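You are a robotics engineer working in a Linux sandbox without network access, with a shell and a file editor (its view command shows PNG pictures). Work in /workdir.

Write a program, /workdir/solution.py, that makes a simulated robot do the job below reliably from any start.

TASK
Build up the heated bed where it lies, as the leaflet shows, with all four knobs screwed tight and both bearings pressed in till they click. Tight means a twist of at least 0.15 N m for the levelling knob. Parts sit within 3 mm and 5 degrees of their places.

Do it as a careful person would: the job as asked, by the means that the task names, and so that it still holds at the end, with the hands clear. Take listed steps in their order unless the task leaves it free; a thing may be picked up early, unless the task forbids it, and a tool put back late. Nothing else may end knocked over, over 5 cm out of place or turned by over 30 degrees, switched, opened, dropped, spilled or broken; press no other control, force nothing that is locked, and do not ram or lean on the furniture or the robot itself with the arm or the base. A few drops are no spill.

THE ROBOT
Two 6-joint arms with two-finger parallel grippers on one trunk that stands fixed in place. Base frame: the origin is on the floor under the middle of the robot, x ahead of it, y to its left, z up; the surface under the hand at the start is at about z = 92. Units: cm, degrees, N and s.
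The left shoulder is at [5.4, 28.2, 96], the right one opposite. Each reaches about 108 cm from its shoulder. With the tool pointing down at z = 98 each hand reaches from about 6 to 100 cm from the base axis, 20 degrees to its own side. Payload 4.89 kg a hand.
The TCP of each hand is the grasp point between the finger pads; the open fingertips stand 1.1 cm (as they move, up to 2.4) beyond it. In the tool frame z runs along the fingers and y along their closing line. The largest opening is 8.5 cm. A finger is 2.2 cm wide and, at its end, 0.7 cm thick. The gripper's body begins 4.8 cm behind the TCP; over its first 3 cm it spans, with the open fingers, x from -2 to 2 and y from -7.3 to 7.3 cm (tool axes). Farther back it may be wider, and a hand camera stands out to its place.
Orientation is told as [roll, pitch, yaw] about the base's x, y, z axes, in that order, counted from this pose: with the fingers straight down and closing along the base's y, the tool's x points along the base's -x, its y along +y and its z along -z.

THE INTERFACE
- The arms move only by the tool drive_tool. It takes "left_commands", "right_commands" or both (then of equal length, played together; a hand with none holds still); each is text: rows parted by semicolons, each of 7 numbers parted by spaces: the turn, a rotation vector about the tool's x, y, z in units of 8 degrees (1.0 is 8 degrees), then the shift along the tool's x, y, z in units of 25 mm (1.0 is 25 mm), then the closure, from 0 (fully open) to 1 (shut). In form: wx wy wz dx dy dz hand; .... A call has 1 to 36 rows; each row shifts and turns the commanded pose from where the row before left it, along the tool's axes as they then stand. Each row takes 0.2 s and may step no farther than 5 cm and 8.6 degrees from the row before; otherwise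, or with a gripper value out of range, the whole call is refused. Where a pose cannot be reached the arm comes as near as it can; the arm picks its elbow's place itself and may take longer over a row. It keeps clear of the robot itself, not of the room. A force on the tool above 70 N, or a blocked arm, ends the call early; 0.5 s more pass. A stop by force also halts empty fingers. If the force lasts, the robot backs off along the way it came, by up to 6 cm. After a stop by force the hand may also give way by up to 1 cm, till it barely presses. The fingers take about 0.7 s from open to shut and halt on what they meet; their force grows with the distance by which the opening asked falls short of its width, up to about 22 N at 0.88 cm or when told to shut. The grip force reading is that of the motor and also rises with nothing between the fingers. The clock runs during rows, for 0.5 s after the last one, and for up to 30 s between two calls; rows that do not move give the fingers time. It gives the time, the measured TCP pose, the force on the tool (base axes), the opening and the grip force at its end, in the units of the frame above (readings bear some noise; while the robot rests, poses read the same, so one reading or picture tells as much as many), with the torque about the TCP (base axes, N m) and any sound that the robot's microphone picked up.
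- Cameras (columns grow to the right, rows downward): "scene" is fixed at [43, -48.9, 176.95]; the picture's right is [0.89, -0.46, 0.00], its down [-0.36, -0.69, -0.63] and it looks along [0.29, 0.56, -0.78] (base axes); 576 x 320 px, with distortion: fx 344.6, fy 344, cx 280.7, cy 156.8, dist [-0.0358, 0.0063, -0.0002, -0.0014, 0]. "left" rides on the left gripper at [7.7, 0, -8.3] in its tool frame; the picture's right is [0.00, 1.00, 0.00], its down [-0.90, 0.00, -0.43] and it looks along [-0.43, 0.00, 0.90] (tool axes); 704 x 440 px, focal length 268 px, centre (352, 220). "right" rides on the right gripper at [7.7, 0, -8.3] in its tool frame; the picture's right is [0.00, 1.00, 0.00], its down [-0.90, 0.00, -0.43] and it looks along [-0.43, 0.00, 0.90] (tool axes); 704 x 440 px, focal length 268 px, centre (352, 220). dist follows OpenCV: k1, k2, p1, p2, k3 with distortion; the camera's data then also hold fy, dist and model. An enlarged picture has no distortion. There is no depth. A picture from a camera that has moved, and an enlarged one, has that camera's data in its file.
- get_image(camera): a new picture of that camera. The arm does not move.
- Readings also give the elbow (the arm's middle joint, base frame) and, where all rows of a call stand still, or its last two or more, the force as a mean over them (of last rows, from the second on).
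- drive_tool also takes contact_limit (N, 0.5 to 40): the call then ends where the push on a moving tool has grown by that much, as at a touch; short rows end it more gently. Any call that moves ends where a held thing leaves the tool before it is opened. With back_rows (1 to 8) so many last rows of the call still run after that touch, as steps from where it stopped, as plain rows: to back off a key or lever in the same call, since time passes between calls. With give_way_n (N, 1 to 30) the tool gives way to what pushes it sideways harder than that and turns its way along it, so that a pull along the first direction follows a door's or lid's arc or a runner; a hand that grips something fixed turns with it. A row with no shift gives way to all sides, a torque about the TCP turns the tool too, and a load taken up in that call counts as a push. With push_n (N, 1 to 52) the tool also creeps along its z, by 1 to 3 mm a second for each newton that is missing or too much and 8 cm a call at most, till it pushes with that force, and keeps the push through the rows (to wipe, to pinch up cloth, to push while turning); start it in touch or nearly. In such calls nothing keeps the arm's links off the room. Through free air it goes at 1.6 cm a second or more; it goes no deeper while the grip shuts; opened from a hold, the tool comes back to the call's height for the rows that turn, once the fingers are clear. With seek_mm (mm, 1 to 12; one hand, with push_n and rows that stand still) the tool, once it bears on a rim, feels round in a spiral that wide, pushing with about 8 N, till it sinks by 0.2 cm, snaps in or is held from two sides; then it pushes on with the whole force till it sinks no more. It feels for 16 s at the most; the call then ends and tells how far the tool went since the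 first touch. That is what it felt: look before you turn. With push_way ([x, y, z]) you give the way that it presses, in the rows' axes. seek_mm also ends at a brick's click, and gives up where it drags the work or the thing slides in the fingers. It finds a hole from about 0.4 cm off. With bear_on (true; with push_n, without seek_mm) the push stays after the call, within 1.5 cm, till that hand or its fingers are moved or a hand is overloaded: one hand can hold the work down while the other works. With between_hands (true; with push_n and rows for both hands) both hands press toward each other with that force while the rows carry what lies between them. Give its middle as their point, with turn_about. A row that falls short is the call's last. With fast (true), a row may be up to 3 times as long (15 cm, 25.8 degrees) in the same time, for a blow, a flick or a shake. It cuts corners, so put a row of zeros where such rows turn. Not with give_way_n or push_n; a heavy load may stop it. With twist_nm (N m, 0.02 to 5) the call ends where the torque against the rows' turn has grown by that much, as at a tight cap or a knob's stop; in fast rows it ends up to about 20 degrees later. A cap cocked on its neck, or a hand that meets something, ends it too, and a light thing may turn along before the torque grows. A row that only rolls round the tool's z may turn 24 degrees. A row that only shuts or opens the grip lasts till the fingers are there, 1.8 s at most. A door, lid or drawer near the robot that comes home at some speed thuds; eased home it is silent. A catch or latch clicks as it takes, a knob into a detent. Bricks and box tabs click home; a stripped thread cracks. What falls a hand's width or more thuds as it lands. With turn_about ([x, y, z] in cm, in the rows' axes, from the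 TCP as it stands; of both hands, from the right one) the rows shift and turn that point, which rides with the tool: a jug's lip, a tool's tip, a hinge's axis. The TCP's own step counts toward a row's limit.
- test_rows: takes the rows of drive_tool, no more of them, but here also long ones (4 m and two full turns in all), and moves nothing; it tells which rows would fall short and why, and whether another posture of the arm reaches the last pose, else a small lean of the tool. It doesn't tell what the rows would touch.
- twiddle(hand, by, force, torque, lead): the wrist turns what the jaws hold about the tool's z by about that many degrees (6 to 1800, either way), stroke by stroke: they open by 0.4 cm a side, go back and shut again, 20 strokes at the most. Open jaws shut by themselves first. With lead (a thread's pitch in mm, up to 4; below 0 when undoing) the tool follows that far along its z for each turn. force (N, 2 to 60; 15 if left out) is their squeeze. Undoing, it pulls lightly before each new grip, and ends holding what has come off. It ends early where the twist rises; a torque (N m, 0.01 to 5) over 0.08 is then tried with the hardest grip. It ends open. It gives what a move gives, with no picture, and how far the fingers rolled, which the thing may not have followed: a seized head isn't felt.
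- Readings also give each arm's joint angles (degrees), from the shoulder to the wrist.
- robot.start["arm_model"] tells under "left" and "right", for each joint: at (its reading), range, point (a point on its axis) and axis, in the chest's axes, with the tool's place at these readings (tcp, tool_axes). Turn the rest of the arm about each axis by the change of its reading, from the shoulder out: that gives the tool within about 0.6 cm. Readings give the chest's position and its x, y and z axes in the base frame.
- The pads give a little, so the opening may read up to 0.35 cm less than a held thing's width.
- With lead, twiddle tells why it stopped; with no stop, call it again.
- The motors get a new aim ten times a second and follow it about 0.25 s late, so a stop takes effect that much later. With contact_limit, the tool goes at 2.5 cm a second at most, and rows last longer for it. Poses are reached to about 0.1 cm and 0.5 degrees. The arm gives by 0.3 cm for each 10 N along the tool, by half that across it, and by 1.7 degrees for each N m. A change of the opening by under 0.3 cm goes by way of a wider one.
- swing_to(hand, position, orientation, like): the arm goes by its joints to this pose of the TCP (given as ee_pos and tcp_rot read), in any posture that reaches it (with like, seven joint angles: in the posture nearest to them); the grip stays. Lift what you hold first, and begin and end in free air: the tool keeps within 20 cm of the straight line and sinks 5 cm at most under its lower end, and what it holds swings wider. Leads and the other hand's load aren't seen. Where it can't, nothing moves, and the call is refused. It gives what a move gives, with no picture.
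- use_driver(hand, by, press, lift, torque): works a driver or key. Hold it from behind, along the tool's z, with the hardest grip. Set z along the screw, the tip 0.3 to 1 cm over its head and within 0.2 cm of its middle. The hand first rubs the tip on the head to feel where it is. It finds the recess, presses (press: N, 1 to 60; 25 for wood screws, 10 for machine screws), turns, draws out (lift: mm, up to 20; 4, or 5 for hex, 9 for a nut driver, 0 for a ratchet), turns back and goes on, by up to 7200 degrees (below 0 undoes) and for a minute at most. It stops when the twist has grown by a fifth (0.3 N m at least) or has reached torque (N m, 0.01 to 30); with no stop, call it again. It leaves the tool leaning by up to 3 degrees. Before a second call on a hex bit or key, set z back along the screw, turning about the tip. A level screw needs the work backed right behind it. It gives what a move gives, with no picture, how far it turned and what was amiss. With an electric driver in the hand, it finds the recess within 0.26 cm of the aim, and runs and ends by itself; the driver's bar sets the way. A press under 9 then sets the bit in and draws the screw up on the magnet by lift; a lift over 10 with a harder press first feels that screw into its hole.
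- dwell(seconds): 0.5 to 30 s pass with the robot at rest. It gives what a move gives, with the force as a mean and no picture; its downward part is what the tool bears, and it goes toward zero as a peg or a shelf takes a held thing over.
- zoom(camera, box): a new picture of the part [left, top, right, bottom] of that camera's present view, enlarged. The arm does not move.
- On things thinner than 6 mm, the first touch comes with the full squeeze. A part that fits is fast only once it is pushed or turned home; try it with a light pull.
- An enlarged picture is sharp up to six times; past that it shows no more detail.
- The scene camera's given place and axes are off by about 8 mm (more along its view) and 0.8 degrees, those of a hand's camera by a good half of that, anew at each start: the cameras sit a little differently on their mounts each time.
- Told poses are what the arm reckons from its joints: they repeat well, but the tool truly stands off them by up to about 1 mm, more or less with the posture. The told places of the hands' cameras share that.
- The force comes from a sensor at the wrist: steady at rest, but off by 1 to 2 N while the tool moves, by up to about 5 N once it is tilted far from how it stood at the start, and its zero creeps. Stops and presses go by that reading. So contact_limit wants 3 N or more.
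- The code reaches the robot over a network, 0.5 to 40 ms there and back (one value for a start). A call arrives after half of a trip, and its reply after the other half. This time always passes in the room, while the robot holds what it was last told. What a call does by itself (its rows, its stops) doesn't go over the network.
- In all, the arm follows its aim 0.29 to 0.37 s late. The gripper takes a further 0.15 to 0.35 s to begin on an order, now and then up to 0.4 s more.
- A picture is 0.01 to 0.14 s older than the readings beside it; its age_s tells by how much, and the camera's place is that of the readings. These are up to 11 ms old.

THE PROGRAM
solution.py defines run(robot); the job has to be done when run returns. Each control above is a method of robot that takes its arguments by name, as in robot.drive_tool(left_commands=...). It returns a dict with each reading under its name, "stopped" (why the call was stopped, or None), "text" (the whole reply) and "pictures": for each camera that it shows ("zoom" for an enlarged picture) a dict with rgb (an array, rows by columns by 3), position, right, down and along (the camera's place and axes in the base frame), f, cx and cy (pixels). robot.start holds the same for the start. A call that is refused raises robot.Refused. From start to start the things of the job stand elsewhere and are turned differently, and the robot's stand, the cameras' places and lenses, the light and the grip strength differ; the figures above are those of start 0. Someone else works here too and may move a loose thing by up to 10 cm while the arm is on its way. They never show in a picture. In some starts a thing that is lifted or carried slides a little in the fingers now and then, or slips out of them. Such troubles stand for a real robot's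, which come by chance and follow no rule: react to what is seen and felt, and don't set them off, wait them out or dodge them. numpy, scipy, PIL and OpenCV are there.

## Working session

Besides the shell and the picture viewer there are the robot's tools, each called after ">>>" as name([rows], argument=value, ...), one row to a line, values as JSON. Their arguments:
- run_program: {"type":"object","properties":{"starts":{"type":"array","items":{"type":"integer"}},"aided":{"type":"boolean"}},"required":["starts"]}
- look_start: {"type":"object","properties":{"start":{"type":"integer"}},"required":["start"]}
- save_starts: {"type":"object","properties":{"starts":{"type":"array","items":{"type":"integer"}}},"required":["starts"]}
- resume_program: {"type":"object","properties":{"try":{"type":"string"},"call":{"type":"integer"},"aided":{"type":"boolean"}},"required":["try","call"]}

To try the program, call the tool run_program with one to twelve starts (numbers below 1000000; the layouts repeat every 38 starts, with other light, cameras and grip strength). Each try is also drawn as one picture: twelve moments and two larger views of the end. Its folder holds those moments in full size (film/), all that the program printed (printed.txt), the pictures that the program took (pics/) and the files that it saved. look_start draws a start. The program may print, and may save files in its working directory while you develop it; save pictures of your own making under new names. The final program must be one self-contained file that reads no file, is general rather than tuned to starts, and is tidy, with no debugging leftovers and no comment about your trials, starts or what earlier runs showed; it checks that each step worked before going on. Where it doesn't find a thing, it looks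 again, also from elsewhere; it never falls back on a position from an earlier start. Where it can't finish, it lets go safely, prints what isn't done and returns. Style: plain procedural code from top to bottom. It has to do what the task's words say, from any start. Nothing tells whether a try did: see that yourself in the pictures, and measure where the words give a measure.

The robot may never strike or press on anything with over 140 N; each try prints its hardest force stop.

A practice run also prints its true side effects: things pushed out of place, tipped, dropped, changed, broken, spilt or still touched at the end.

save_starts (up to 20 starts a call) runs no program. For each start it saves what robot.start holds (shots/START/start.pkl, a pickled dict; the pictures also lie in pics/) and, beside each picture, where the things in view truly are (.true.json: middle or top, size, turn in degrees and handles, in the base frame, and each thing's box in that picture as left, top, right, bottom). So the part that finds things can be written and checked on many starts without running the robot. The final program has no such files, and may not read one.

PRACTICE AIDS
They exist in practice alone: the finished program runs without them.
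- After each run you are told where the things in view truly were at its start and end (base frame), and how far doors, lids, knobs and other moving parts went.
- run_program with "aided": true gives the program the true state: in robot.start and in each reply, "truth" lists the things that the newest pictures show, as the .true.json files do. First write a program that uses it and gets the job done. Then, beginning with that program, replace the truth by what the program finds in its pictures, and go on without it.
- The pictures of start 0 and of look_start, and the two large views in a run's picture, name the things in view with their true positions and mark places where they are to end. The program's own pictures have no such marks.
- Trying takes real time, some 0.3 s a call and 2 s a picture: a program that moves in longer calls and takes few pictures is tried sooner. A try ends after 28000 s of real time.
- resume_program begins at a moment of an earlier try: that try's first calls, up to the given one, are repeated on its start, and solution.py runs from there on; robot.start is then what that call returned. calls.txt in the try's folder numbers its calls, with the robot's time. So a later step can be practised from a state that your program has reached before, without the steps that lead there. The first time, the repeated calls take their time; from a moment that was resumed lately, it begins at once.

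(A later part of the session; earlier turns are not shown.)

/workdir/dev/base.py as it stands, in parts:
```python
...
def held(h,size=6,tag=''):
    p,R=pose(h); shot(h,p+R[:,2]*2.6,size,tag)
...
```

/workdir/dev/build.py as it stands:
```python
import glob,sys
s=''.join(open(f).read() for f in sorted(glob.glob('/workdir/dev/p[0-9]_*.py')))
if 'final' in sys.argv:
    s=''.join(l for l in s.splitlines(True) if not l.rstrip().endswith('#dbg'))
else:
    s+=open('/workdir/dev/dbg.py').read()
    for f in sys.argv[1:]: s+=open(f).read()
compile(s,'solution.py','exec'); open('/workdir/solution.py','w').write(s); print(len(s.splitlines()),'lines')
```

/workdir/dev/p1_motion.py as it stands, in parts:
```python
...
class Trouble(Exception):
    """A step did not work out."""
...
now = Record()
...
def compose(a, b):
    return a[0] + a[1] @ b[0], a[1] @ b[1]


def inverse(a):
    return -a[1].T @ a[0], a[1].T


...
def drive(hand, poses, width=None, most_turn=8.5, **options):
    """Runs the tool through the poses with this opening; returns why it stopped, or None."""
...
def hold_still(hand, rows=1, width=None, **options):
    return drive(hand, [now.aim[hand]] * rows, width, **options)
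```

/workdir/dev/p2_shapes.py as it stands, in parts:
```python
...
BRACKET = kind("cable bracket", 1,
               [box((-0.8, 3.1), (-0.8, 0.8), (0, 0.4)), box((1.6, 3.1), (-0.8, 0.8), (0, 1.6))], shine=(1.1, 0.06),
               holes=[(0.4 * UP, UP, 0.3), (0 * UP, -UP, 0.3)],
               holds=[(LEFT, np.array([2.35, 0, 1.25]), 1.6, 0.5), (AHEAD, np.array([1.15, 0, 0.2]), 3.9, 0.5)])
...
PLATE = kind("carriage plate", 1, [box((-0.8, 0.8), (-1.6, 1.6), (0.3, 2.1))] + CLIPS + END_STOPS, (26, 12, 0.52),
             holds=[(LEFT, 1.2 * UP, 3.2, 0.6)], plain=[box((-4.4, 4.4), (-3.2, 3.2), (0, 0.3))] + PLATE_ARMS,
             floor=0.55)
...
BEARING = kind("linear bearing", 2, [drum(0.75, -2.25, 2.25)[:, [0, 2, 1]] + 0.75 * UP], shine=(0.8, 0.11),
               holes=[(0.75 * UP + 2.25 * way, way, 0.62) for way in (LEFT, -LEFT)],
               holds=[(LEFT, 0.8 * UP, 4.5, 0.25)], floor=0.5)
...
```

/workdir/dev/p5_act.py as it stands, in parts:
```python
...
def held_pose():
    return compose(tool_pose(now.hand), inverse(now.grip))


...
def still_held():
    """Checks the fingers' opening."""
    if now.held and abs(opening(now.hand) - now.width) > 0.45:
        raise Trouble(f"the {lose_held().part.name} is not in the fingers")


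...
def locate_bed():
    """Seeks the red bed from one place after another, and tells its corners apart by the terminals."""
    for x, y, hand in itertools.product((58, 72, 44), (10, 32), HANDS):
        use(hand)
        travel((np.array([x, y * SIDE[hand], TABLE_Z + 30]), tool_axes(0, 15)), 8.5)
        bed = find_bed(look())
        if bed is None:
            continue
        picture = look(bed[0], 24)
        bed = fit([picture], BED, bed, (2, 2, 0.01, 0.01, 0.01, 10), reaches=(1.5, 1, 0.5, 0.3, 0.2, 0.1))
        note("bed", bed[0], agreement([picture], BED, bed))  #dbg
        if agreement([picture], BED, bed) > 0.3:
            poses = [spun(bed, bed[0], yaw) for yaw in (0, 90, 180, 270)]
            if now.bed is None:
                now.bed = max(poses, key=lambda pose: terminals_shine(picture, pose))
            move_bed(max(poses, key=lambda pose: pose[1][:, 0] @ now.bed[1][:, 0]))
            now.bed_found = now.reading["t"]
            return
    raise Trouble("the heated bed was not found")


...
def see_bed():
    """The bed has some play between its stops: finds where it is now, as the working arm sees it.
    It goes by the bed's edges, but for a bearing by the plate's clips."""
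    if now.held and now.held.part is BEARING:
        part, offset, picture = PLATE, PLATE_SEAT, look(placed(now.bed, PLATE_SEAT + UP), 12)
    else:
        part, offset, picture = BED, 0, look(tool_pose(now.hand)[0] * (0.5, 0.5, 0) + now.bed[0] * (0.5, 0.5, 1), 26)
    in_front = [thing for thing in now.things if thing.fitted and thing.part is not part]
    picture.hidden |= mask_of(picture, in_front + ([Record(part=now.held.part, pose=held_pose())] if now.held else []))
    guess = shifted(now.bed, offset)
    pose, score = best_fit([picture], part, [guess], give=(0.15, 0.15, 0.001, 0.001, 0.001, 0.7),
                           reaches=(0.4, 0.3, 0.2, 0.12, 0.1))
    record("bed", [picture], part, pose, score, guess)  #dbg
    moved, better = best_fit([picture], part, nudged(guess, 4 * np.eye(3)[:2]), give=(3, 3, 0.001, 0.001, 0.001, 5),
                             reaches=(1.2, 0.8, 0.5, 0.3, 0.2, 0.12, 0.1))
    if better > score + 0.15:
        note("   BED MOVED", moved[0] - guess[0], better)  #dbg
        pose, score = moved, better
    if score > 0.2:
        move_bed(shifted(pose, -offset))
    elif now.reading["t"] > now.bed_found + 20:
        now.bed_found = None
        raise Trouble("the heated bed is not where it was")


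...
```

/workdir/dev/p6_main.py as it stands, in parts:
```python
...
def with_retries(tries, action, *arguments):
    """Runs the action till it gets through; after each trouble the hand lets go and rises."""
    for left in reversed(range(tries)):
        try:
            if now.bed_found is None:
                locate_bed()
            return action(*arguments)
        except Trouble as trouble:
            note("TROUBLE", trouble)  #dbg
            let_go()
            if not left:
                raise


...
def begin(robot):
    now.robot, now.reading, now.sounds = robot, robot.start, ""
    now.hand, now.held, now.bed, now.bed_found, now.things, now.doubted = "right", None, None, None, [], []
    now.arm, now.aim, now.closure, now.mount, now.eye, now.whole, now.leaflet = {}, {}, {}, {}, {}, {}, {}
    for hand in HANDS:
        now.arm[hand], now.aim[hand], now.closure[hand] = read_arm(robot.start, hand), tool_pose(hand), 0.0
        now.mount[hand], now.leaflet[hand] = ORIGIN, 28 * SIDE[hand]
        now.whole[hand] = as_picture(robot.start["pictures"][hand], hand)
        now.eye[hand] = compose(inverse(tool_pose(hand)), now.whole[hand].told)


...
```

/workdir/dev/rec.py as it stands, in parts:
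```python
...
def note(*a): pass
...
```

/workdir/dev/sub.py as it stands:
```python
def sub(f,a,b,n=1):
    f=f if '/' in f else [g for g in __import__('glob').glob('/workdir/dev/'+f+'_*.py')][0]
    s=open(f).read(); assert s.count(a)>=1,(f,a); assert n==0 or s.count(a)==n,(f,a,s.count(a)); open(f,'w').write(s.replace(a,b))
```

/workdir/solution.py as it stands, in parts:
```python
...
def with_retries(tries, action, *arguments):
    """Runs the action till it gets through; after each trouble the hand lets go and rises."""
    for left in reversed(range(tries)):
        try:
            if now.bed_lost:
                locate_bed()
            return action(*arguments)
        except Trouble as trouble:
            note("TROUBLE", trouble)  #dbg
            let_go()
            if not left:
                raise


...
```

```bash
cd /workdir; python - <<'E'
exec(open('dev/sub.py').read())
sub('p5','''    elif now.reading["t"] > now.bed_found + 20:
        now.bed_found = None
        raise Trouble("the heated bed is not where it was")
''','''    elif not now.bed_just_found:
        now.bed_lost = True
        raise Trouble("the heated bed is not where it was")
    now.bed_just_found = False
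''')
sub('p5','now.bed_found = now.reading["t"]','now.bed_lost, now.bed_just_found = False, True')
sub('p6','if now.bed_found is None:','if now.bed_lost:')
sub('p6','''now.hand, now.held, now.bed, now.bed_found, now.things, now.doubted = "right", None, None, None, [], []''','''now.hand, now.held, now.things, now.doubted = "right", None, [], []
    now.bed, now.bed_lost, now.bed_just_found = None, True, False''')
E
cat > dev/x_drop.py <<'E'

_go = go
DROPS = dict(rng=None, at=-1)
def go(poses, width=None, **options):
    if DROPS["rng"] is None: DROPS["rng"] = np.random.default_rng(int(now.whole["left"].rgb.sum()))
    rng = DROPS["rng"]; done = sum(t.fitted for t in now.things)
    import inspect
    if now.held and inspect.stack()[2].function == "put_on" and len(poses) > 8 and DROPS["at"] != done:
        DROPS["at"] = done
        if rng.random() < {PLATE: 0.45, BEARING: 0.45, BRACKET: 0.4}.get(now.held.part, 0.3):
            k = int(rng.integers(max(1, len(poses) // 2 - 4), len(poses) - 5))
            _go(poses[:k]); drive(now.hand, poses[k:k + 3], now.width + 2.5); hold_still(now.hand, 1, 0)
            note("INJECTED drop", now.held.part.name, "bed xy", compose(inverse(now.bed), held_pose())[0]); print("drop", now.held.part.name[:8], compose(inverse(now.bed), held_pose())[0].round())
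            still_held()
    _go(poses, width, **options)
E
python dev/build.py dev/x_drop.py
```

```text
1622 lines
```

>>> run_program(starts=[32,34,35,36,37,10,21,33,19,6], aided=true)

```text
start 32: the program ran to its end; ended at 1388 s after 866 calls; force stops 0; side effects: none; picture: runs/016_start32/film.png
truly, at the start (base frame, cm): cable bracket middle [81.7, 42.1, 92.8], turned -74.0 degrees; short spacer middle [52.6, -4.9, 92.7], turned -52.0 degrees; long spacer middle [58.4, -23.8, 93.8], turned 149.0 degrees; long spacer middle [57.8, 9.7, 93.8], turned 159.0 degrees; long spacer middle [69.2, -25.9, 93.8], turned -118.0 degrees; carriage plate middle [60.4, 23.4, 93.9], turned 18.0 degrees; levelling knob middle [60.9, -30.7, 93.3], turned 101.0 degrees; levelling knob middle [57.1, -17.7, 93.6], turned 29.0 degrees; levelling knob middle [92.5, -21.5, 92.7], turned -174.0 degrees; levelling knob middle [73.6, -25.0, 93.6], turned 171.0 degrees; linear bearing middle [67.2, 36.0, 93.6], turned -90.0 degrees; linear bearing middle [74.2, 36.0, 93.6], turned -90.0 degrees; heated bed middle [69.3, 5.0, 94.5], turned -90.0 degrees; bed kit board middle [69.3, 5.0, 92.6], turned -90.0 degrees
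truly, at the end (base frame, cm): cable bracket middle [76.2, 10.3, 94.0], turned -91.0 degrees; long spacer middle [63.7, -0.3, 94.1], turned 163.0 degrees; long spacer middle [63.9, 10.7, 94.1], turned 156.0 degrees; long spacer middle [74.7, -0.7, 94.1], turned -104.0 degrees; carriage plate middle [69.3, 5.0, 96.0], turned 89.0 degrees; levelling knob middle [75.0, 10.3, 96.0], turned 175.0 degrees; levelling knob middle [63.7, -0.4, 96.0], turned -7.0 degrees; levelling knob middle [84.0, -11.7, 93.8], turned -174.0 degrees; levelling knob middle [64.0, 10.6, 96.0], turned 174.0 degrees; linear bearing middle [67.2, 36.0, 93.7], turned -90.0 degrees; linear bearing middle [74.2, 36.0, 93.7], turned -90.0 degrees
drop levellin [ -3. -14.   3.]
   301 c195 TROUBLE the levelling knob is not in the fingers
drop levellin [ 13. -14.  11.]
   681 c429 TROUBLE the levelling knob is not in the fingers
   690 c434 TROUBLE no hand can take the levelling knob as it lies
   976 c612 TROUBLE no loose levelling knob was found
  1034 c648 TROUBLE no loose levelling knob was found
  1092 c684 TROUBLE no loose levelling knob was found
  1150 c720 TROUBLE no loose levelling knob was found
  1208 c756 TROUBLE no loose levelling knob was found
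  1266 c792 TROUBLE no loose levelling knob was found
  1324 c828 TROUBLE no loose levelling knob was found
  1383 c864 TROUBLE no loose levelling knob was found
Stopped: no loose levelling knob was found. Not fitted: levelling knob, linear bearing, linear bearing.
sim 1388 real 2499 calls 866

start 34: the program ran to its end; ended at 1416 s after 946 calls; force stops 0; side effects: none; picture: runs/016_start34/film.png
truly, at the start (base frame, cm): cable bracket middle [89.3, 44.3, 92.8], turned -112.0 degrees; short spacer middle [67.0, -20.5, 93.6], turned -35.0 degrees; long spacer middle [86.4, -8.2, 93.8], turned -102.0 degrees; long spacer middle [85.9, -32.2, 92.8], turned -1.0 degrees; long spacer middle [66.0, 5.1, 93.8], turned -113.0 degrees; carriage plate middle [82.3, 24.0, 93.9], turned -86.0 degrees; levelling knob middle [77.6, -13.5, 93.6], turned -99.0 degrees; levelling knob middle [69.9, -26.4, 93.6], turned -29.0 degrees; levelling knob middle [86.2, -20.0, 93.6], turned -107.0 degrees; levelling knob middle [61.7, -8.2, 92.7], turned 154.0 degrees; linear bearing middle [77.2, 36.0, 93.6], turned -90.0 degrees; linear bearing middle [84.2, 36.0, 93.6], turned -90.0 degrees; heated bed middle [79.3, 5.0, 94.5], turned -90.0 degrees; bed kit board middle [79.3, 5.0, 92.6], turned -90.0 degrees
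truly, at the end (base frame, cm): cable bracket middle [86.0, 10.3, 94.0], turned -92.0 degrees; short spacer middle [84.9, 10.3, 94.3], turned -12.0 degrees; long spacer middle [73.5, -0.4, 94.1], turned -106.0 degrees; long spacer middle [84.5, -0.7, 94.1], turned 88.0 degrees; long spacer middle [73.8, 10.5, 94.1], turned -117.0 degrees; carriage plate middle [79.3, 5.0, 96.0], turned -91.0 degrees; levelling knob middle [73.6, -0.4, 96.0], turned -128.0 degrees; levelling knob middle [84.9, 10.3, 96.0], turned -1.0 degrees; levelling knob middle [84.6, -0.7, 96.0], turned -102.0 degrees; levelling knob middle [73.9, 10.6, 96.0], turned 140.0 degrees; linear bearing middle [76.2, 5.1, 96.1], turned -92.0 degrees; linear bearing middle [82.4, 4.9, 96.1], turned -91.0 degrees
drop cable br [ 7. 18.  3.]
    80 c60 TROUBLE the cable bracket is not in the fingers
drop levellin [-5. -8.  4.]
   401 c248 TROUBLE the levelling knob is not in the fingers
The bed is built up: four knobs tight, both bearings clicked in.
sim 1416 real 2973 calls 946

start 35: the program ran to its end; ended at 1226 s after 750 calls; force stops 0; side effects: none; picture: runs/016_start35/film.png
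truly, at the start (base frame, cm): cable bracket middle [72.0, -8.4, 93.7], turned 79.0 degrees; short spacer middle [86.8, -29.4, 93.6], turned -68.0 degrees; long spacer middle [82.5, -26.5, 93.8], turned -76.0 degrees; long spacer middle [61.5, 2.7, 92.9], turned -25.0 degrees; long spacer middle [101.3, -25.7, 92.9], turned 39.0 degrees; carriage plate middle [82.3, 24.0, 93.9], turned -86.0 degrees; levelling knob middle [77.2, -20.1, 93.6], turned -47.0 degrees; levelling knob middle [61.7, -4.0, 92.7], turned -57.0 degrees; levelling knob middle [88.7, -16.9, 93.6], turned -61.0 degrees; levelling knob middle [67.2, -15.0, 93.6], turned -23.0 degrees; linear bearing middle [77.2, 36.0, 93.6], turned -90.0 degrees; linear bearing middle [84.2, 36.0, 93.6], turned -90.0 degrees; heated bed middle [79.3, 5.0, 94.5], turned -90.0 degrees; bed kit board middle [79.3, 5.0, 92.6], turned -90.0 degrees
truly, at the end (base frame, cm): cable bracket middle [86.1, 10.2, 94.0], turned -91.0 degrees; short spacer middle [84.9, 10.3, 94.3], turned -78.0 degrees; long spacer middle [73.7, -0.4, 94.1], turned -63.0 degrees; long spacer middle [73.9, 10.5, 94.1], turned -22.0 degrees; long spacer middle [84.6, -0.8, 94.1], turned 49.0 degrees; carriage plate middle [79.3, 4.9, 96.0], turned -91.0 degrees; levelling knob middle [84.9, 10.3, 96.0], turned -36.0 degrees; levelling knob middle [73.7, -0.5, 96.0], turned -100.0 degrees; levelling knob middle [84.7, -0.7, 96.0], turned -64.0 degrees; levelling knob middle [73.9, 10.5, 96.0], turned -18.0 degrees; linear bearing middle [76.2, 5.0, 96.1], turned -91.0 degrees; linear bearing middle [82.4, 4.8, 96.1], turned -91.0 degrees
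drop levellin [ 3. -6.  5.]
   965 c598 TROUBLE the levelling knob is not in the fingers
The bed is built up: four knobs tight, both bearings clicked in.
sim 1226 real 2413 calls 750

start 36: the program ran to its end; ended at 1354 s after 830 calls; force stops 0; side effects: none; picture: runs/016_start36/film.png
truly, at the start (base frame, cm): cable bracket middle [58.3, 37.0, 93.7], turned -121.0 degrees; short spacer middle [59.0, 12.1, 93.6], turned 133.0 degrees; long spacer middle [71.8, -19.7, 93.8], turned -109.0 degrees; long spacer middle [81.2, 0.7, 93.8], turned -34.0 degrees; long spacer middle [53.2, -13.2, 92.9], turned 112.0 degrees; carriage plate middle [74.9, 26.8, 93.9], turned 80.0 degrees; levelling knob middle [94.6, -17.0, 92.7], turned -33.0 degrees; levelling knob middle [68.8, -5.0, 93.6], turned -2.0 degrees; levelling knob middle [57.5, -3.0, 93.6], turned -175.0 degrees; levelling knob middle [51.2, -3.4, 92.7], turned -167.0 degrees; linear bearing middle [67.2, 41.0, 93.6], turned -90.0 degrees; linear bearing middle [74.2, 41.0, 93.6], turned -90.0 degrees; heated bed middle [69.3, 10.0, 94.5], turned -90.0 degrees; bed kit board middle [69.3, 10.0, 92.6], turned -90.0 degrees
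truly, at the end (base frame, cm): cable bracket middle [76.1, 15.4, 94.0], turned -91.0 degrees; long spacer middle [74.5, 4.3, 94.1], turned -82.0 degrees; long spacer middle [63.8, 15.6, 94.1], turned -46.0 degrees; long spacer middle [63.6, 4.7, 94.1], turned 138.0 degrees; carriage plate middle [69.3, 10.0, 96.0], turned 88.0 degrees; levelling knob middle [84.6, -6.3, 94.2], turned -62.0 degrees; levelling knob middle [63.9, 15.6, 96.0], turned -6.0 degrees; levelling knob middle [74.9, 15.3, 96.0], turned -152.0 degrees; levelling knob middle [63.6, 4.6, 96.0], turned 156.0 degrees; linear bearing middle [67.1, 41.0, 93.7], turned -90.0 degrees; linear bearing middle [74.1, 41.0, 93.7], turned -90.0 degrees
drop short sp [-1.  4.  4.]
   112 c80 TROUBLE the short spacer is not in the fingers
drop long spa [  4. -18.   3.]
   247 c165 TROUBLE the long spacer is not in the fingers
drop levellin [ 3. -6.  4.]
   526 c334 TROUBLE the levelling knob is not in the fingers
drop levellin [ 12. -12.   9.]
   936 c581 TROUBLE the levelling knob is not in the fingers
   990 c612 TROUBLE no loose levelling knob was found
  1050 c648 TROUBLE no loose levelling knob was found
  1110 c684 TROUBLE no loose levelling knob was found
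  1170 c720 TROUBLE no loose levelling knob was found
  1229 c756 TROUBLE no loose levelling knob was found
  1288 c792 TROUBLE no loose levelling knob was found
  1348 c828 TROUBLE no loose levelling knob was found
Stopped: no loose levelling knob was found. Not fitted: levelling knob, linear bearing, linear bearing.
sim 1354 real 2258 calls 830

start 37: the program ran to its end; ended at 1391 s after 844 calls; force stops 0; side effects: none; picture: runs/016_start37/film.png
truly, at the start (base frame, cm): cable bracket middle [61.8, 14.6, 92.8], turned -44.0 degrees; short spacer middle [91.1, -13.6, 93.6], turned 20.0 degrees; long spacer middle [79.6, -22.8, 93.8], turned 112.0 degrees; long spacer middle [62.7, -13.4, 92.9], turned -173.0 degrees; long spacer middle [60.7, -17.1, 92.9], turned -111.0 degrees; carriage plate middle [82.3, 19.0, 93.9], turned -86.0 degrees; levelling knob middle [63.7, -27.5, 92.9], turned 137.0 degrees; levelling knob middle [85.0, -30.5, 93.6], turned 5.0 degrees; levelling knob middle [67.2, -35.9, 93.2], turned -68.0 degrees; levelling knob middle [94.5, -33.5, 93.2], turned -95.0 degrees; linear bearing middle [77.2, 31.0, 93.6], turned -90.0 degrees; linear bearing middle [84.2, 31.0, 93.6], turned -90.0 degrees
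truly, at the end (base frame, cm): cable bracket middle [86.3, 5.4, 94.0], turned -91.0 degrees; short spacer middle [85.1, 5.5, 94.3], turned 15.0 degrees; long spacer middle [74.0, 5.7, 94.1], turned 127.0 degrees; long spacer middle [73.8, -5.3, 94.1], turned -172.0 degrees; long spacer middle [84.8, -5.6, 94.1], turned -146.0 degrees; carriage plate middle [79.5, 0.1, 96.0], turned -92.0 degrees; levelling knob middle [74.1, 5.7, 96.0], turned 140.0 degrees; levelling knob middle [73.8, -5.3, 96.0], turned -27.0 degrees; levelling knob middle [84.8, -5.6, 96.0], turned 7.0 degrees; levelling knob middle [85.1, 5.4, 96.0], turned -124.0 degrees; linear bearing middle [76.4, 0.2, 96.1], turned -92.0 degrees; linear bearing middle [82.6, 0.0, 96.1], turned -91.0 degrees
drop cable br [6. 6. 4.]
    77 c57 TROUBLE the cable bracket is not in the fingers
drop long spa [-3. -6.  4.]
   224 c148 TROUBLE the long spacer is not in the fingers
drop long spa [ 1. -8.  4.]
   292 c193 TROUBLE the long spacer is not in the fingers
drop carriage [1. 5. 4.]
   407 c256 TROUBLE the carriage plate is not in the fingers
drop linear b [-3.  9.  5.]
  1302 c787 TROUBLE the linear bearing is not in the fingers
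The bed is built up: four knobs tight, both bearings clicked in.
sim 1391 real 2554 calls 844

start 10: the program ran to its end; ended at 2106 s after 1566 calls; force stops 0; side effects: none; picture: runs/016_start10/film.png
truly, at the start (base frame, cm): cable bracket middle [72.8, -10.0, 93.7], turned 81.0 degrees; short spacer middle [64.4, -30.4, 92.7], turned -56.0 degrees; long spacer middle [66.9, 17.3, 92.9], turned -1.0 degrees; long spacer middle [73.6, 16.9, 93.8], turned -42.0 degrees; long spacer middle [91.4, -22.7, 93.8], turned -65.0 degrees; carriage plate middle [70.1, 34.0, 93.9], turned -31.0 degrees; levelling knob middle [84.6, -32.5, 92.7], turned -131.0 degrees; levelling knob middle [68.9, -4.3, 93.2], turned 62.0 degrees; levelling knob middle [88.0, -13.6, 93.6], turned -26.0 degrees; levelling knob middle [71.6, -19.9, 93.6], turned 17.0 degrees; linear bearing middle [82.2, 36.0, 93.6], turned -90.0 degrees; linear bearing middle [89.2, 36.0, 93.6], turned -90.0 degrees; heated bed middle [84.3, 5.0, 94.5], turned -90.0 degrees; bed kit board middle [84.3, 5.0, 92.6], turned -90.0 degrees
truly, at the end (base frame, cm): cable bracket middle [91.0, 10.2, 94.0], turned -91.0 degrees; short spacer middle [89.8, 10.3, 94.3], turned -33.0 degrees; long spacer middle [78.4, -0.3, 94.1], turned -26.0 degrees; long spacer middle [78.8, 10.6, 94.1], turned -54.0 degrees; carriage plate middle [84.1, 5.0, 96.0], turned -92.0 degrees; levelling knob middle [89.5, -0.7, 96.0], turned -52.0 degrees; levelling knob middle [78.5, -0.4, 96.0], turned 30.0 degrees; levelling knob middle [78.8, 10.6, 96.0], turned -28.0 degrees; levelling knob middle [89.8, 10.3, 96.0], turned -35.0 degrees; linear bearing middle [81.2, 13.0, 93.9], turned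 -80.0 degrees; linear bearing middle [81.0, 5.0, 96.1], turned -92.0 degrees
drop cable br [-10.  -1.   3.]
   107 c73 TROUBLE the cable bracket is not in the fingers
drop long spa [-10.   0.   3.]
   261 c166 TROUBLE the long spacer is not in the fingers
   379 c238 TROUBLE the carriage plate is not in the fingers
drop linear b [-3. 14.  4.]
  1467 c985 TROUBLE the linear bearing is not in the fingers
  1508 c1009 TROUBLE the linear bearing is not in the fingers
  1531 c1027 TROUBLE no hand can take the linear bearing as it lies
  1578 c1074 TROUBLE no hand can take the linear bearing as it lies
  1629 c1121 TROUBLE no hand can take the linear bearing as it lies
  1749 c1232 TROUBLE no hand can take the linear bearing as it lies
  1792 c1272 TROUBLE no hand can take the linear bearing as it lies
  1849 c1323 TROUBLE no hand can take the linear bearing as it lies
  1896 c1370 TROUBLE no hand can take the linear bearing as it lies
  1947 c1419 TROUBLE no hand can take the linear bearing as it lies
  1995 c1466 TROUBLE no hand can take the linear bearing as it lies
  2046 c1515 TROUBLE no hand can take the linear bearing as it lies
  2099 c1564 TROUBLE no hand can take the linear bearing as it lies
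Stopped: no hand can take the linear bearing as it lies. Not fitted: linear bearing.
sim 2106 real 4245 calls 1566

start 21: the program ran to its end; ended at 1262 s after 774 calls; force stops 0; side effects: none; picture: runs/016_start21/film.png
truly, at the start (base frame, cm): cable bracket middle [97.9, 37.8, 92.8], turned 73.0 degrees; short spacer middle [60.6, 4.9, 92.7], turned 157.0 degrees; long spacer middle [66.9, -32.7, 93.8], turned -58.0 degrees; long spacer middle [66.0, 11.2, 93.8], turned 175.0 degrees; long spacer middle [79.8, -17.3, 93.8], turned -170.0 degrees; carriage plate middle [82.3, 19.0, 93.9], turned -86.0 degrees; levelling knob middle [61.2, -8.1, 92.7], turned 90.0 degrees; levelling knob middle [63.8, -16.9, 92.9], turned 140.0 degrees; levelling knob middle [67.4, 0.6, 93.6], turned 66.0 degrees; levelling knob middle [92.2, -37.3, 92.7], turned 178.0 degrees; linear bearing middle [77.2, 31.0, 93.6], turned -90.0 degrees; linear bearing middle [84.2, 31.0, 93.6], turned -90.0 degrees
truly, at the end (base frame, cm): cable bracket middle [86.1, 5.3, 94.0], turned -92.0 degrees; short spacer middle [84.9, 5.3, 94.3], turned 175.0 degrees; long spacer middle [84.6, -5.7, 94.1], turned -46.0 degrees; long spacer middle [73.9, 5.6, 94.1], turned 168.0 degrees; long spacer middle [73.7, -5.3, 94.1], turned -152.0 degrees; carriage plate middle [79.3, 0.0, 96.0], turned -92.0 degrees; levelling knob middle [73.9, 5.6, 96.0], turned 89.0 degrees; levelling knob middle [84.7, -5.7, 96.0], turned 143.0 degrees; levelling knob middle [73.7, -5.4, 96.0], turned 28.0 degrees; levelling knob middle [84.9, 5.3, 96.0], turned -97.0 degrees; linear bearing middle [76.2, 0.1, 96.1], turned -92.0 degrees; linear bearing middle [82.4, -0.1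, 96.1], turned -92.0 degrees
   150 c106 TROUBLE the cable bracket is not in the fingers
drop cable br [4. 9. 4.]
   213 c156 TROUBLE the cable bracket is not in the fingers
   300 c208 TROUBLE the long spacer has moved
drop linear b [-3. 17.  3.]
  1186 c730 TROUBLE the linear bearing is not in the fingers
The bed is built up: four knobs tight, both bearings clicked in.
sim 1262 real 2417 calls 774

start 33: the program ran to its end; ended at 2003 s after 1572 calls; force stops 0; side effects: none; picture: runs/016_start33/film.png
truly, at the start (base frame, cm): cable bracket middle [55.6, 41.0, 93.7], turned -90.0 degrees; short spacer middle [50.8, -2.4, 92.7], turned 36.0 degrees; long spacer middle [69.7, -23.8, 93.8], turned 76.0 degrees; long spacer middle [52.7, -8.8, 92.9], turned -147.0 degrees; long spacer middle [81.6, -18.3, 93.8], turned 161.0 degrees; carriage plate middle [72.3, 29.0, 93.9], turned -86.0 degrees; levelling knob middle [56.2, -3.2, 93.6], turned -151.0 degrees; levelling knob middle [55.8, 14.4, 93.6], turned -71.0 degrees; levelling knob middle [58.7, -17.9, 93.6], turned -127.0 degrees; levelling knob middle [61.0, -23.8, 93.6], turned 143.0 degrees; linear bearing middle [67.2, 41.0, 93.6], turned -90.0 degrees; linear bearing middle [74.2, 41.0, 93.6], turned -90.0 degrees; heated bed middle [69.3, 10.0, 94.5], turned -90.0 degrees; bed kit board middle [69.3, 10.0, 92.6], turned -90.0 degrees
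truly, at the end (base frame, cm): cable bracket middle [76.1, 15.2, 94.0], turned -91.0 degrees; long spacer middle [74.6, 4.2, 94.1], turned 98.0 degrees; long spacer middle [63.6, 4.5, 94.1], turned -139.0 degrees; long spacer middle [63.9, 15.6, 94.1], turned -177.0 degrees; carriage plate middle [69.3, 9.9, 96.0], turned -92.0 degrees; levelling knob middle [63.9, 15.6, 96.0], turned -150.0 degrees; levelling knob middle [74.9, 15.3, 96.0], turned -136.0 degrees; levelling knob middle [63.6, 4.6, 96.0], turned -149.0 degrees; levelling knob middle [74.6, 4.3, 96.0], turned 128.0 degrees; linear bearing middle [72.2, 15.9, 93.9], turned -93.0 degrees; linear bearing middle [72.4, 9.8, 96.1], turned -92.0 degrees
drop cable br [-5. 18.  3.]
    74 c55 TROUBLE the cable bracket is not in the fingers
drop long spa [ 1. -7.  4.]
   208 c141 TROUBLE the long spacer is not in the fingers
drop carriage [1. 7. 4.]
   318 c207 TROUBLE the carriage plate is not in the fingers
drop levellin [  3. -10.   4.]
   931 c575 TROUBLE the levelling knob is not in the fingers
drop linear b [3. 0. 5.]
  1130 c693 TROUBLE the linear bearing is not in the fingers
  1294 c858 TROUBLE no hand can take the linear bearing as it lies
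  1340 c907 TROUBLE no hand can take the linear bearing as it lies
  1385 c956 TROUBLE no hand can take the linear bearing as it lies
  1431 c1005 TROUBLE no hand can take the linear bearing as it lies
  1620 c1193 TROUBLE no hand can take the linear bearing as it lies
  1770 c1338 TROUBLE no hand can take the linear bearing as it lies
  1820 c1387 TROUBLE no hand can take the linear bearing as it lies
  1996 c1570 TROUBLE no hand can take the linear bearing as it lies
Stopped: no hand can take the linear bearing as it lies. Not fitted: linear bearing.
sim 2003 real 4029 calls 1572

start 19: the program ran to its end; ended at 1532 s after 921 calls; force stops 7, the hardest at 118 N; side effects: none; picture: runs/016_start19/film.png
truly, at the start (base frame, cm): cable bracket middle [65.6, 17.9, 93.7], turned -52.0 degrees; short spacer middle [60.3, -22.1, 93.6], turned -171.0 degrees; long spacer middle [84.0, -19.3, 93.8], turned -14.0 degrees; long spacer middle [85.5, -13.2, 93.8], turned -136.0 degrees; long spacer middle [61.4, 2.9, 93.8], turned 30.0 degrees; carriage plate middle [77.3, 14.0, 93.9], turned -86.0 degrees; levelling knob middle [55.9, -2.2, 92.7], turned -49.0 degrees; levelling knob middle [94.8, -31.0, 92.7], turned -21.0 degrees; levelling knob middle [84.5, -28.9, 93.6], turned 103.0 degrees; levelling knob middle [87.8, -38.9, 93.6], turned -17.0 degrees; linear bearing middle [72.2, 26.0, 93.6], turned -90.0 degrees; linear bearing middle [79.2, 26.0, 93.6], turned -90.0 degrees; heated bed middle [74.3, -5.0, 94.5], turned -90.0 degrees; bed kit board middle [74.3, -5.0, 92.6], turned -90.0 degrees
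truly, at the end (base frame, cm): cable bracket middle [81.0, 0.3, 94.0], turned -92.0 degrees; short spacer middle [79.9, 0.3, 94.3], turned -126.0 degrees; long spacer middle [68.9, 0.6, 94.1], turned -21.0 degrees; long spacer middle [68.7, -10.4, 94.1], turned -176.0 degrees; long spacer middle [79.6, -10.7, 94.1], turned 9.0 degrees; carriage plate middle [74.3, -5.0, 96.0], turned -92.0 degrees; levelling knob middle [68.9, 0.6, 96.0], turned -32.0 degrees; levelling knob middle [89.3, -19.5, 93.6], turned -16.0 degrees; levelling knob middle [68.7, -10.4, 96.0], turned 80.0 degrees; levelling knob middle [79.7, -10.6, 96.0], turned -12.0 degrees; linear bearing middle [72.2, 26.0, 93.7], turned -90.0 degrees; linear bearing middle [79.2, 26.0, 93.7], turned -90.0 degrees
drop long spa [-1. -6.  4.]
   154 c102 TROUBLE the long spacer is not in the fingers
drop long spa [ 1. -2.  4.]
   252 c168 TROUBLE the long spacer is not in the fingers
drop levellin [-10.   5.   4.]
   350 c232 TROUBLE the levelling knob is not in the fingers
   419 c271 TROUBLE the levelling knob is not in the fingers
drop levellin [ 13. -10.  10.]
   790 c492 TROUBLE the levelling knob is not in the fingers
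  1044 c642 TROUBLE stopped in row 22 (left hand): the force on the tool passed its limit at 70 N (the readings are from after the stop); the commande
  1114 c682 TROUBLE stopped in row 15 (left hand): the force on the tool passed its limit at 81 N (the readings are from after the stop); the commande
  1185 c722 TROUBLE stopped in row 15 (left hand): the force on the tool passed its limit at 84 N (the readings are from after the stop); the commande
  1255 c762 TROUBLE stopped in row 15 (left hand): the force on the tool passed its limit at 70 N (the readings are from after the stop); the commande
  1324 c802 TROUBLE stopped in row 15 (left hand): the force on the tool passed its limit at 70 N (the readings are from after the stop); the commande
  1395 c842 TROUBLE stopped in row 15 (left hand): the force on the tool passed its limit at 118 N (the readings are from after the stop); the command
  1465 c882 TROUBLE stopped in row 15 (left hand): the force on the tool passed its limit at 76 N (the readings are from after the stop); the commande
  1527 c919 TROUBLE no loose levelling knob was found
Stopped: no loose levelling knob was found. Not fitted: levelling knob, linear bearing, linear bearing.
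sim 1532 real 2413 calls 921

start 6: the program ran to its end; ended at 2533 s after 1781 calls; force stops 0; side effects: none; picture: runs/016_start6/film.png
truly, at the start (base frame, cm): cable bracket middle [65.5, -15.5, 93.7], turned -109.0 degrees; short spacer middle [80.3, -23.4, 93.6], turned 175.0 degrees; long spacer middle [91.4, -22.6, 93.8], turned 160.0 degrees; long spacer middle [84.3, -14.1, 93.8], turned 18.0 degrees; long spacer middle [76.0, -21.2, 93.8], turned -179.0 degrees; carriage plate middle [82.3, 19.0, 93.9], turned -86.0 degrees; levelling knob middle [77.1, -27.9, 93.6], turned 46.0 degrees; levelling knob middle [89.1, -34.6, 93.6], turned -114.0 degrees; levelling knob middle [68.1, -23.8, 93.6], turned -12.0 degrees; levelling knob middle [74.4, -39.1, 92.7], turned -77.0 degrees; linear bearing middle [77.2, 31.0, 93.6], turned -90.0 degrees; linear bearing middle [84.2, 31.0, 93.6], turned -90.0 degrees; heated bed middle [79.3, 0.0, 94.5], turned -90.0 degrees; bed kit board middle [79.3, 0.0, 92.6], turned -90.0 degrees
truly, at the end (base frame, cm): cable bracket middle [76.9, -3.5, 94.0], turned -99.0 degrees; short spacer middle [80.3, -23.4, 93.6], turned 175.0 degrees; long spacer middle [91.4, -22.6, 93.8], turned 160.0 degrees; long spacer middle [84.3, -14.1, 93.8], turned 18.0 degrees; long spacer middle [76.0, -21.2, 93.8], turned -179.0 degrees; carriage plate middle [82.3, 19.0, 93.9], turned -86.0 degrees; levelling knob middle [77.1, -27.9, 93.6], turned 46.0 degrees; levelling knob middle [89.1, -34.6, 93.6], turned -114.0 degrees; levelling knob middle [68.1, -23.8, 93.6], turned -12.0 degrees; levelling knob middle [74.4, -39.1, 92.7], turned -77.0 degrees; linear bearing middle [77.2, 31.0,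 93.6], turned -90.0 degrees; linear bearing middle [84.2, 31.0, 93.6], turned -90.0 degrees
drop cable br [0. 0. 4.]
    76 c56 TROUBLE the cable bracket is not in the fingers
   159 c126 TROUBLE no loose cable bracket was found
   577 c415 TROUBLE no loose cable bracket was found
   933 c680 TROUBLE no loose cable bracket was found
  1291 c942 TROUBLE no loose cable bracket was found
  1689 c1223 TROUBLE no loose cable bracket was found
  2098 c1497 TROUBLE no loose cable bracket was found
  2527 c1779 TROUBLE no loose cable bracket was found
Stopped: no loose cable bracket was found. Not fitted: cable bracket, short spacer, long spacer, long spacer, long spacer, carriage plate, levelling knob, levelling knob, levelling knob, levelling knob, linear bearing, linear bearing.
sim 2533 real 4468 calls 1781
```

```bash
cd /workdir; awk '{split($2,a,"c"); if (a[2]>=485 && a[2]<=690) print}' runs/016_start19/log.txt | grep -v -E "stroke|twists|torque grew" | cut -c1-200 | head -60; ls runs/016_start19/film | head -20
```

```text
   783 c488    took levelling knob right w 3.25 off [-0.03 -0.02 -0.01]
   787 c491    HEARD thud
   790 c492 INJECTED drop levelling knob bed xy [ 13.36 -10.02  10.35]
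   790 c492 TROUBLE the levelling knob is not in the fingers
   799 c497    examine levellin 0.21 true [-1.43  1.15  1.66] 3 at [ 87.87 -18.35  95.26] lean 65.95
   815 c506 survey lev[ 88 -39]0.92 lin[72 26]0.82 lin[79 26]0.78
   824 c511    examine levellin 0.89 true [-0.07 -0.12  0.05] 0 at [ 87.73 -39.02  93.65] lean 1.92
   824 c511 plan levelling knob direct right 0.06 tilt 0 0
   828 c513    over levellin 0.86 true [-0.02 -0.1   0.  ] 0 d [0.05 0.02 0.  ] [0. 0. 0.]
   835 c518    took levelling knob right w 3.37 off [-0.05 -0.02 -0.03]
   840 c521    held levellin 0.72 true [ 0.06 -0.03  0.06] 1 SHIFT [0.04 0.03 0.04] d [-0.   -0.03 -0.01] [-0.01  0.25  0.  ]
   840 c522    bed heated b 0.90 d [-0.06 -0.1   0.  ] [0.   0.   0.28]
   846 c526    lowered -0.03 [0.5, -0.5, -0.2]
   852 c530    seated levellin 0.70 true [-0.07 -0.14 -0.04] 0 d [-0.02 -0.06 -0.04] [ 0.17  0.08 -0.06]
   854 c532    bed heated b 0.88 d [-0.   -0.01  0.  ] [0.   0.   0.04]
   974 c603    bed heated b 0.78 d [-0.02  0.03 -0.  ] [-0.    0.   -0.22]
   974 c604    seated levellin 0.77 true [-0.09 -0.08  0.06] 0 d [0.01 0.01 0.05] [-0.12 -0.16 -0.03]
   974 c604 DONE levelling knob
   993 c613 survey lin[72 26]0.82 lin[79 26]0.78
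  1008 c622 survey lin[72 26]0.82 lin[79 26]0.78
  1030 c636    identify levellin 0.52 true [39.36 73.38 -2.05] 0 at [108.26  73.98  93.95] lean 144.11
  1038 c640 survey lin[72 26]0.82 lin[79 26]0.78 lev[108  74]0.52
  1043 c641    stop: stopped in row 22 (left hand): the force on the tool passed its limit at 70 N (the readings are from after the stop); th
  1044 c642 TROUBLE stopped in row 22 (left hand): the force on the tool passed its limit at 70 N (the readings are from after the stop); the commanded pose is now the measured one
  1062 c652 survey lin[72 26]0.82 lin[79 26]0.78
  1077 c661 survey lin[72 26]0.82 lin[79 26]0.78
  1082 c666    identify levellin 0.54 true [39.05 73.29 -1.8 ] 0 at [107.95  73.89  94.2 ] lean 143.97
  1106 c679 survey lin[72 26]0.82 lin[79 26]0.78 lev[108  74]0.54
  1113 c681    stop: stopped in row 15 (left hand): the force on the tool passed its limit at 81 N (the readings are from after the stop); th
  1114 c682 TROUBLE stopped in row 15 (left hand): the force on the tool passed its limit at 81 N (the readings are from after the stop); the commanded pose is now the measured one
00_0s.png
01_53s.png
02_91s.png
03_149s.png
04_240s.png
05_378s.png
06_518s.png
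07_716s.png
08_885s.png
09_1089s.png
10_1273s.png
11_1532s.png
```

View /workdir/runs/016_start19/film.png

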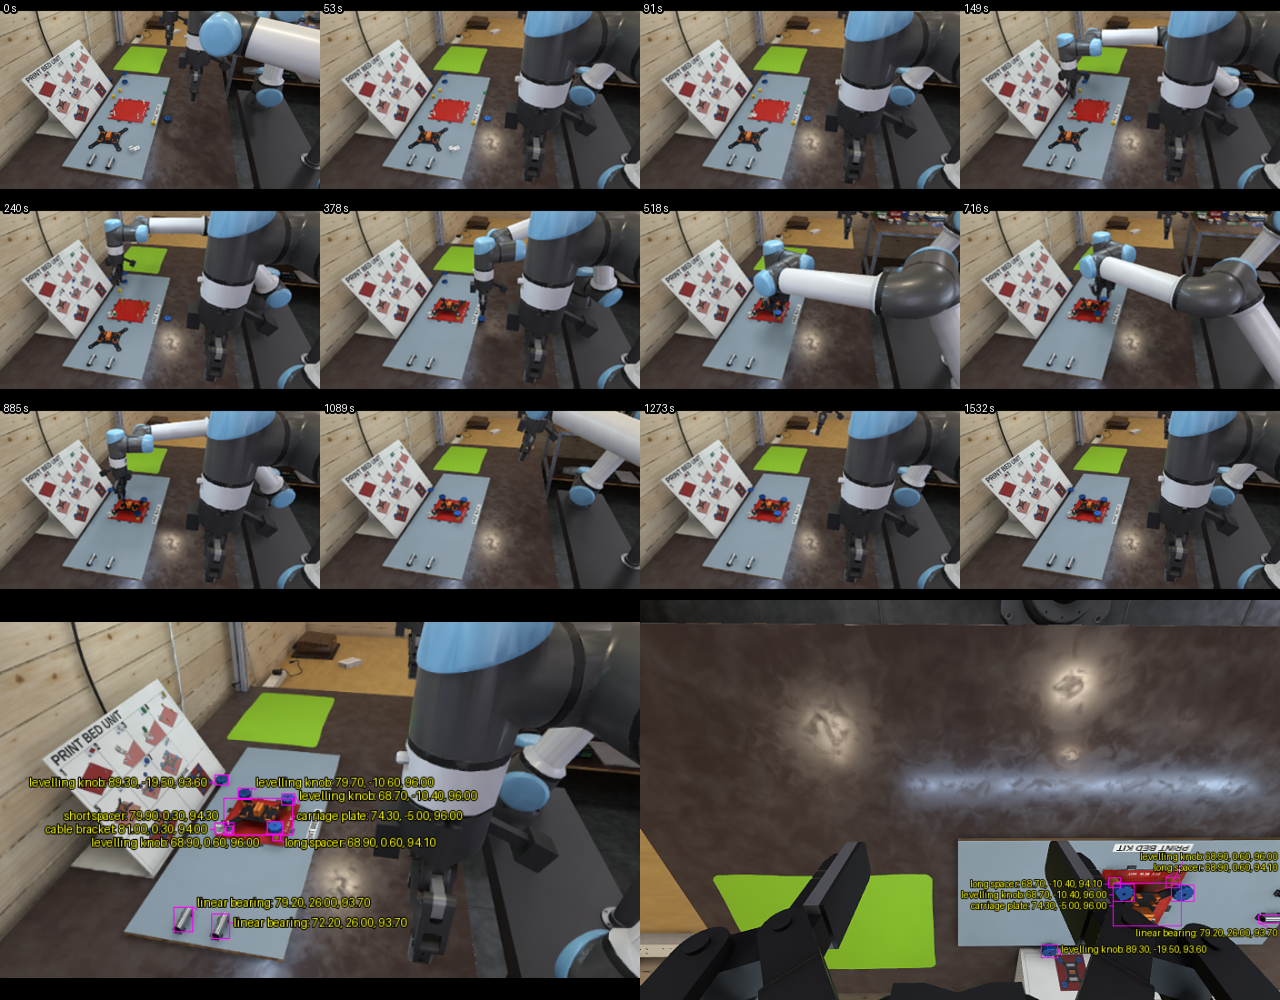

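```bash
cd /workdir && ls dev runs | head -80 && wc -l dev/p*.py dev/dbg.py && cat dev/build.py
```

```text
dev:
ba0.py
base.py
build.py
c0.npy
collect.py
data.py
dbg.py
env.py
held.py
lay.py
mlog.py
mont.py
mounts.pkl
p1_motion.py
p2_shapes.py
p3_vision.py
p4_plan.py
p5_act.py
p6_main.py
rec.py
rect.py
show.py
sub.py
t_bed.py
t_bedview.py
t_cal.py
t_fit.py
t_held.py
t_ident.py
t_leaf.py
t_leaf2.py
t_pale.py
t_pl.py
t_plan.py
t_refit.py
t_spots.py
t_why.py
x_drop.py
x_tight.py

runs:
002_start1
004_start0
005_start0
006_start11
007_start11
008_start11
009_start11
010_start12
010_start15
010_start23
010_start3
010_start30
010_start4
010_start5
010_start9
011_start11
011_start33
012_start13
013_start1
013_start12
013_start13
013_start15
013_start17
013_start22
013_start23
013_start3
013_start30
013_start4
013_start5
013_start9
014_start0
014_start1
014_start12
014_start14
014_start15
014_start2
014_start21
014_start22
  194 dev/p1_motion.py
   69 dev/p2_shapes.py
  407 dev/p3_vision.py
  203 dev/p4_plan.py
  577 dev/p5_act.py
  113 dev/p6_main.py
   44 dev/dbg.py
 1607 total
import glob,sys
s=''.join(open(f).read() for f in sorted(glob.glob('/workdir/dev/p[0-9]_*.py')))
if 'final' in sys.argv:
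    s=''.join(l for l in s.splitlines(True) if not l.rstrip().endswith('#dbg'))
else:
    s+=open('/workdir/dev/dbg.py').read()
    for f in sys.argv[1:]: s+=open(f).read()
compile(s,'solution.py','exec'); open('/workdir/solution.py','w').write(s); print(len(s.splitlines()),'lines')
```

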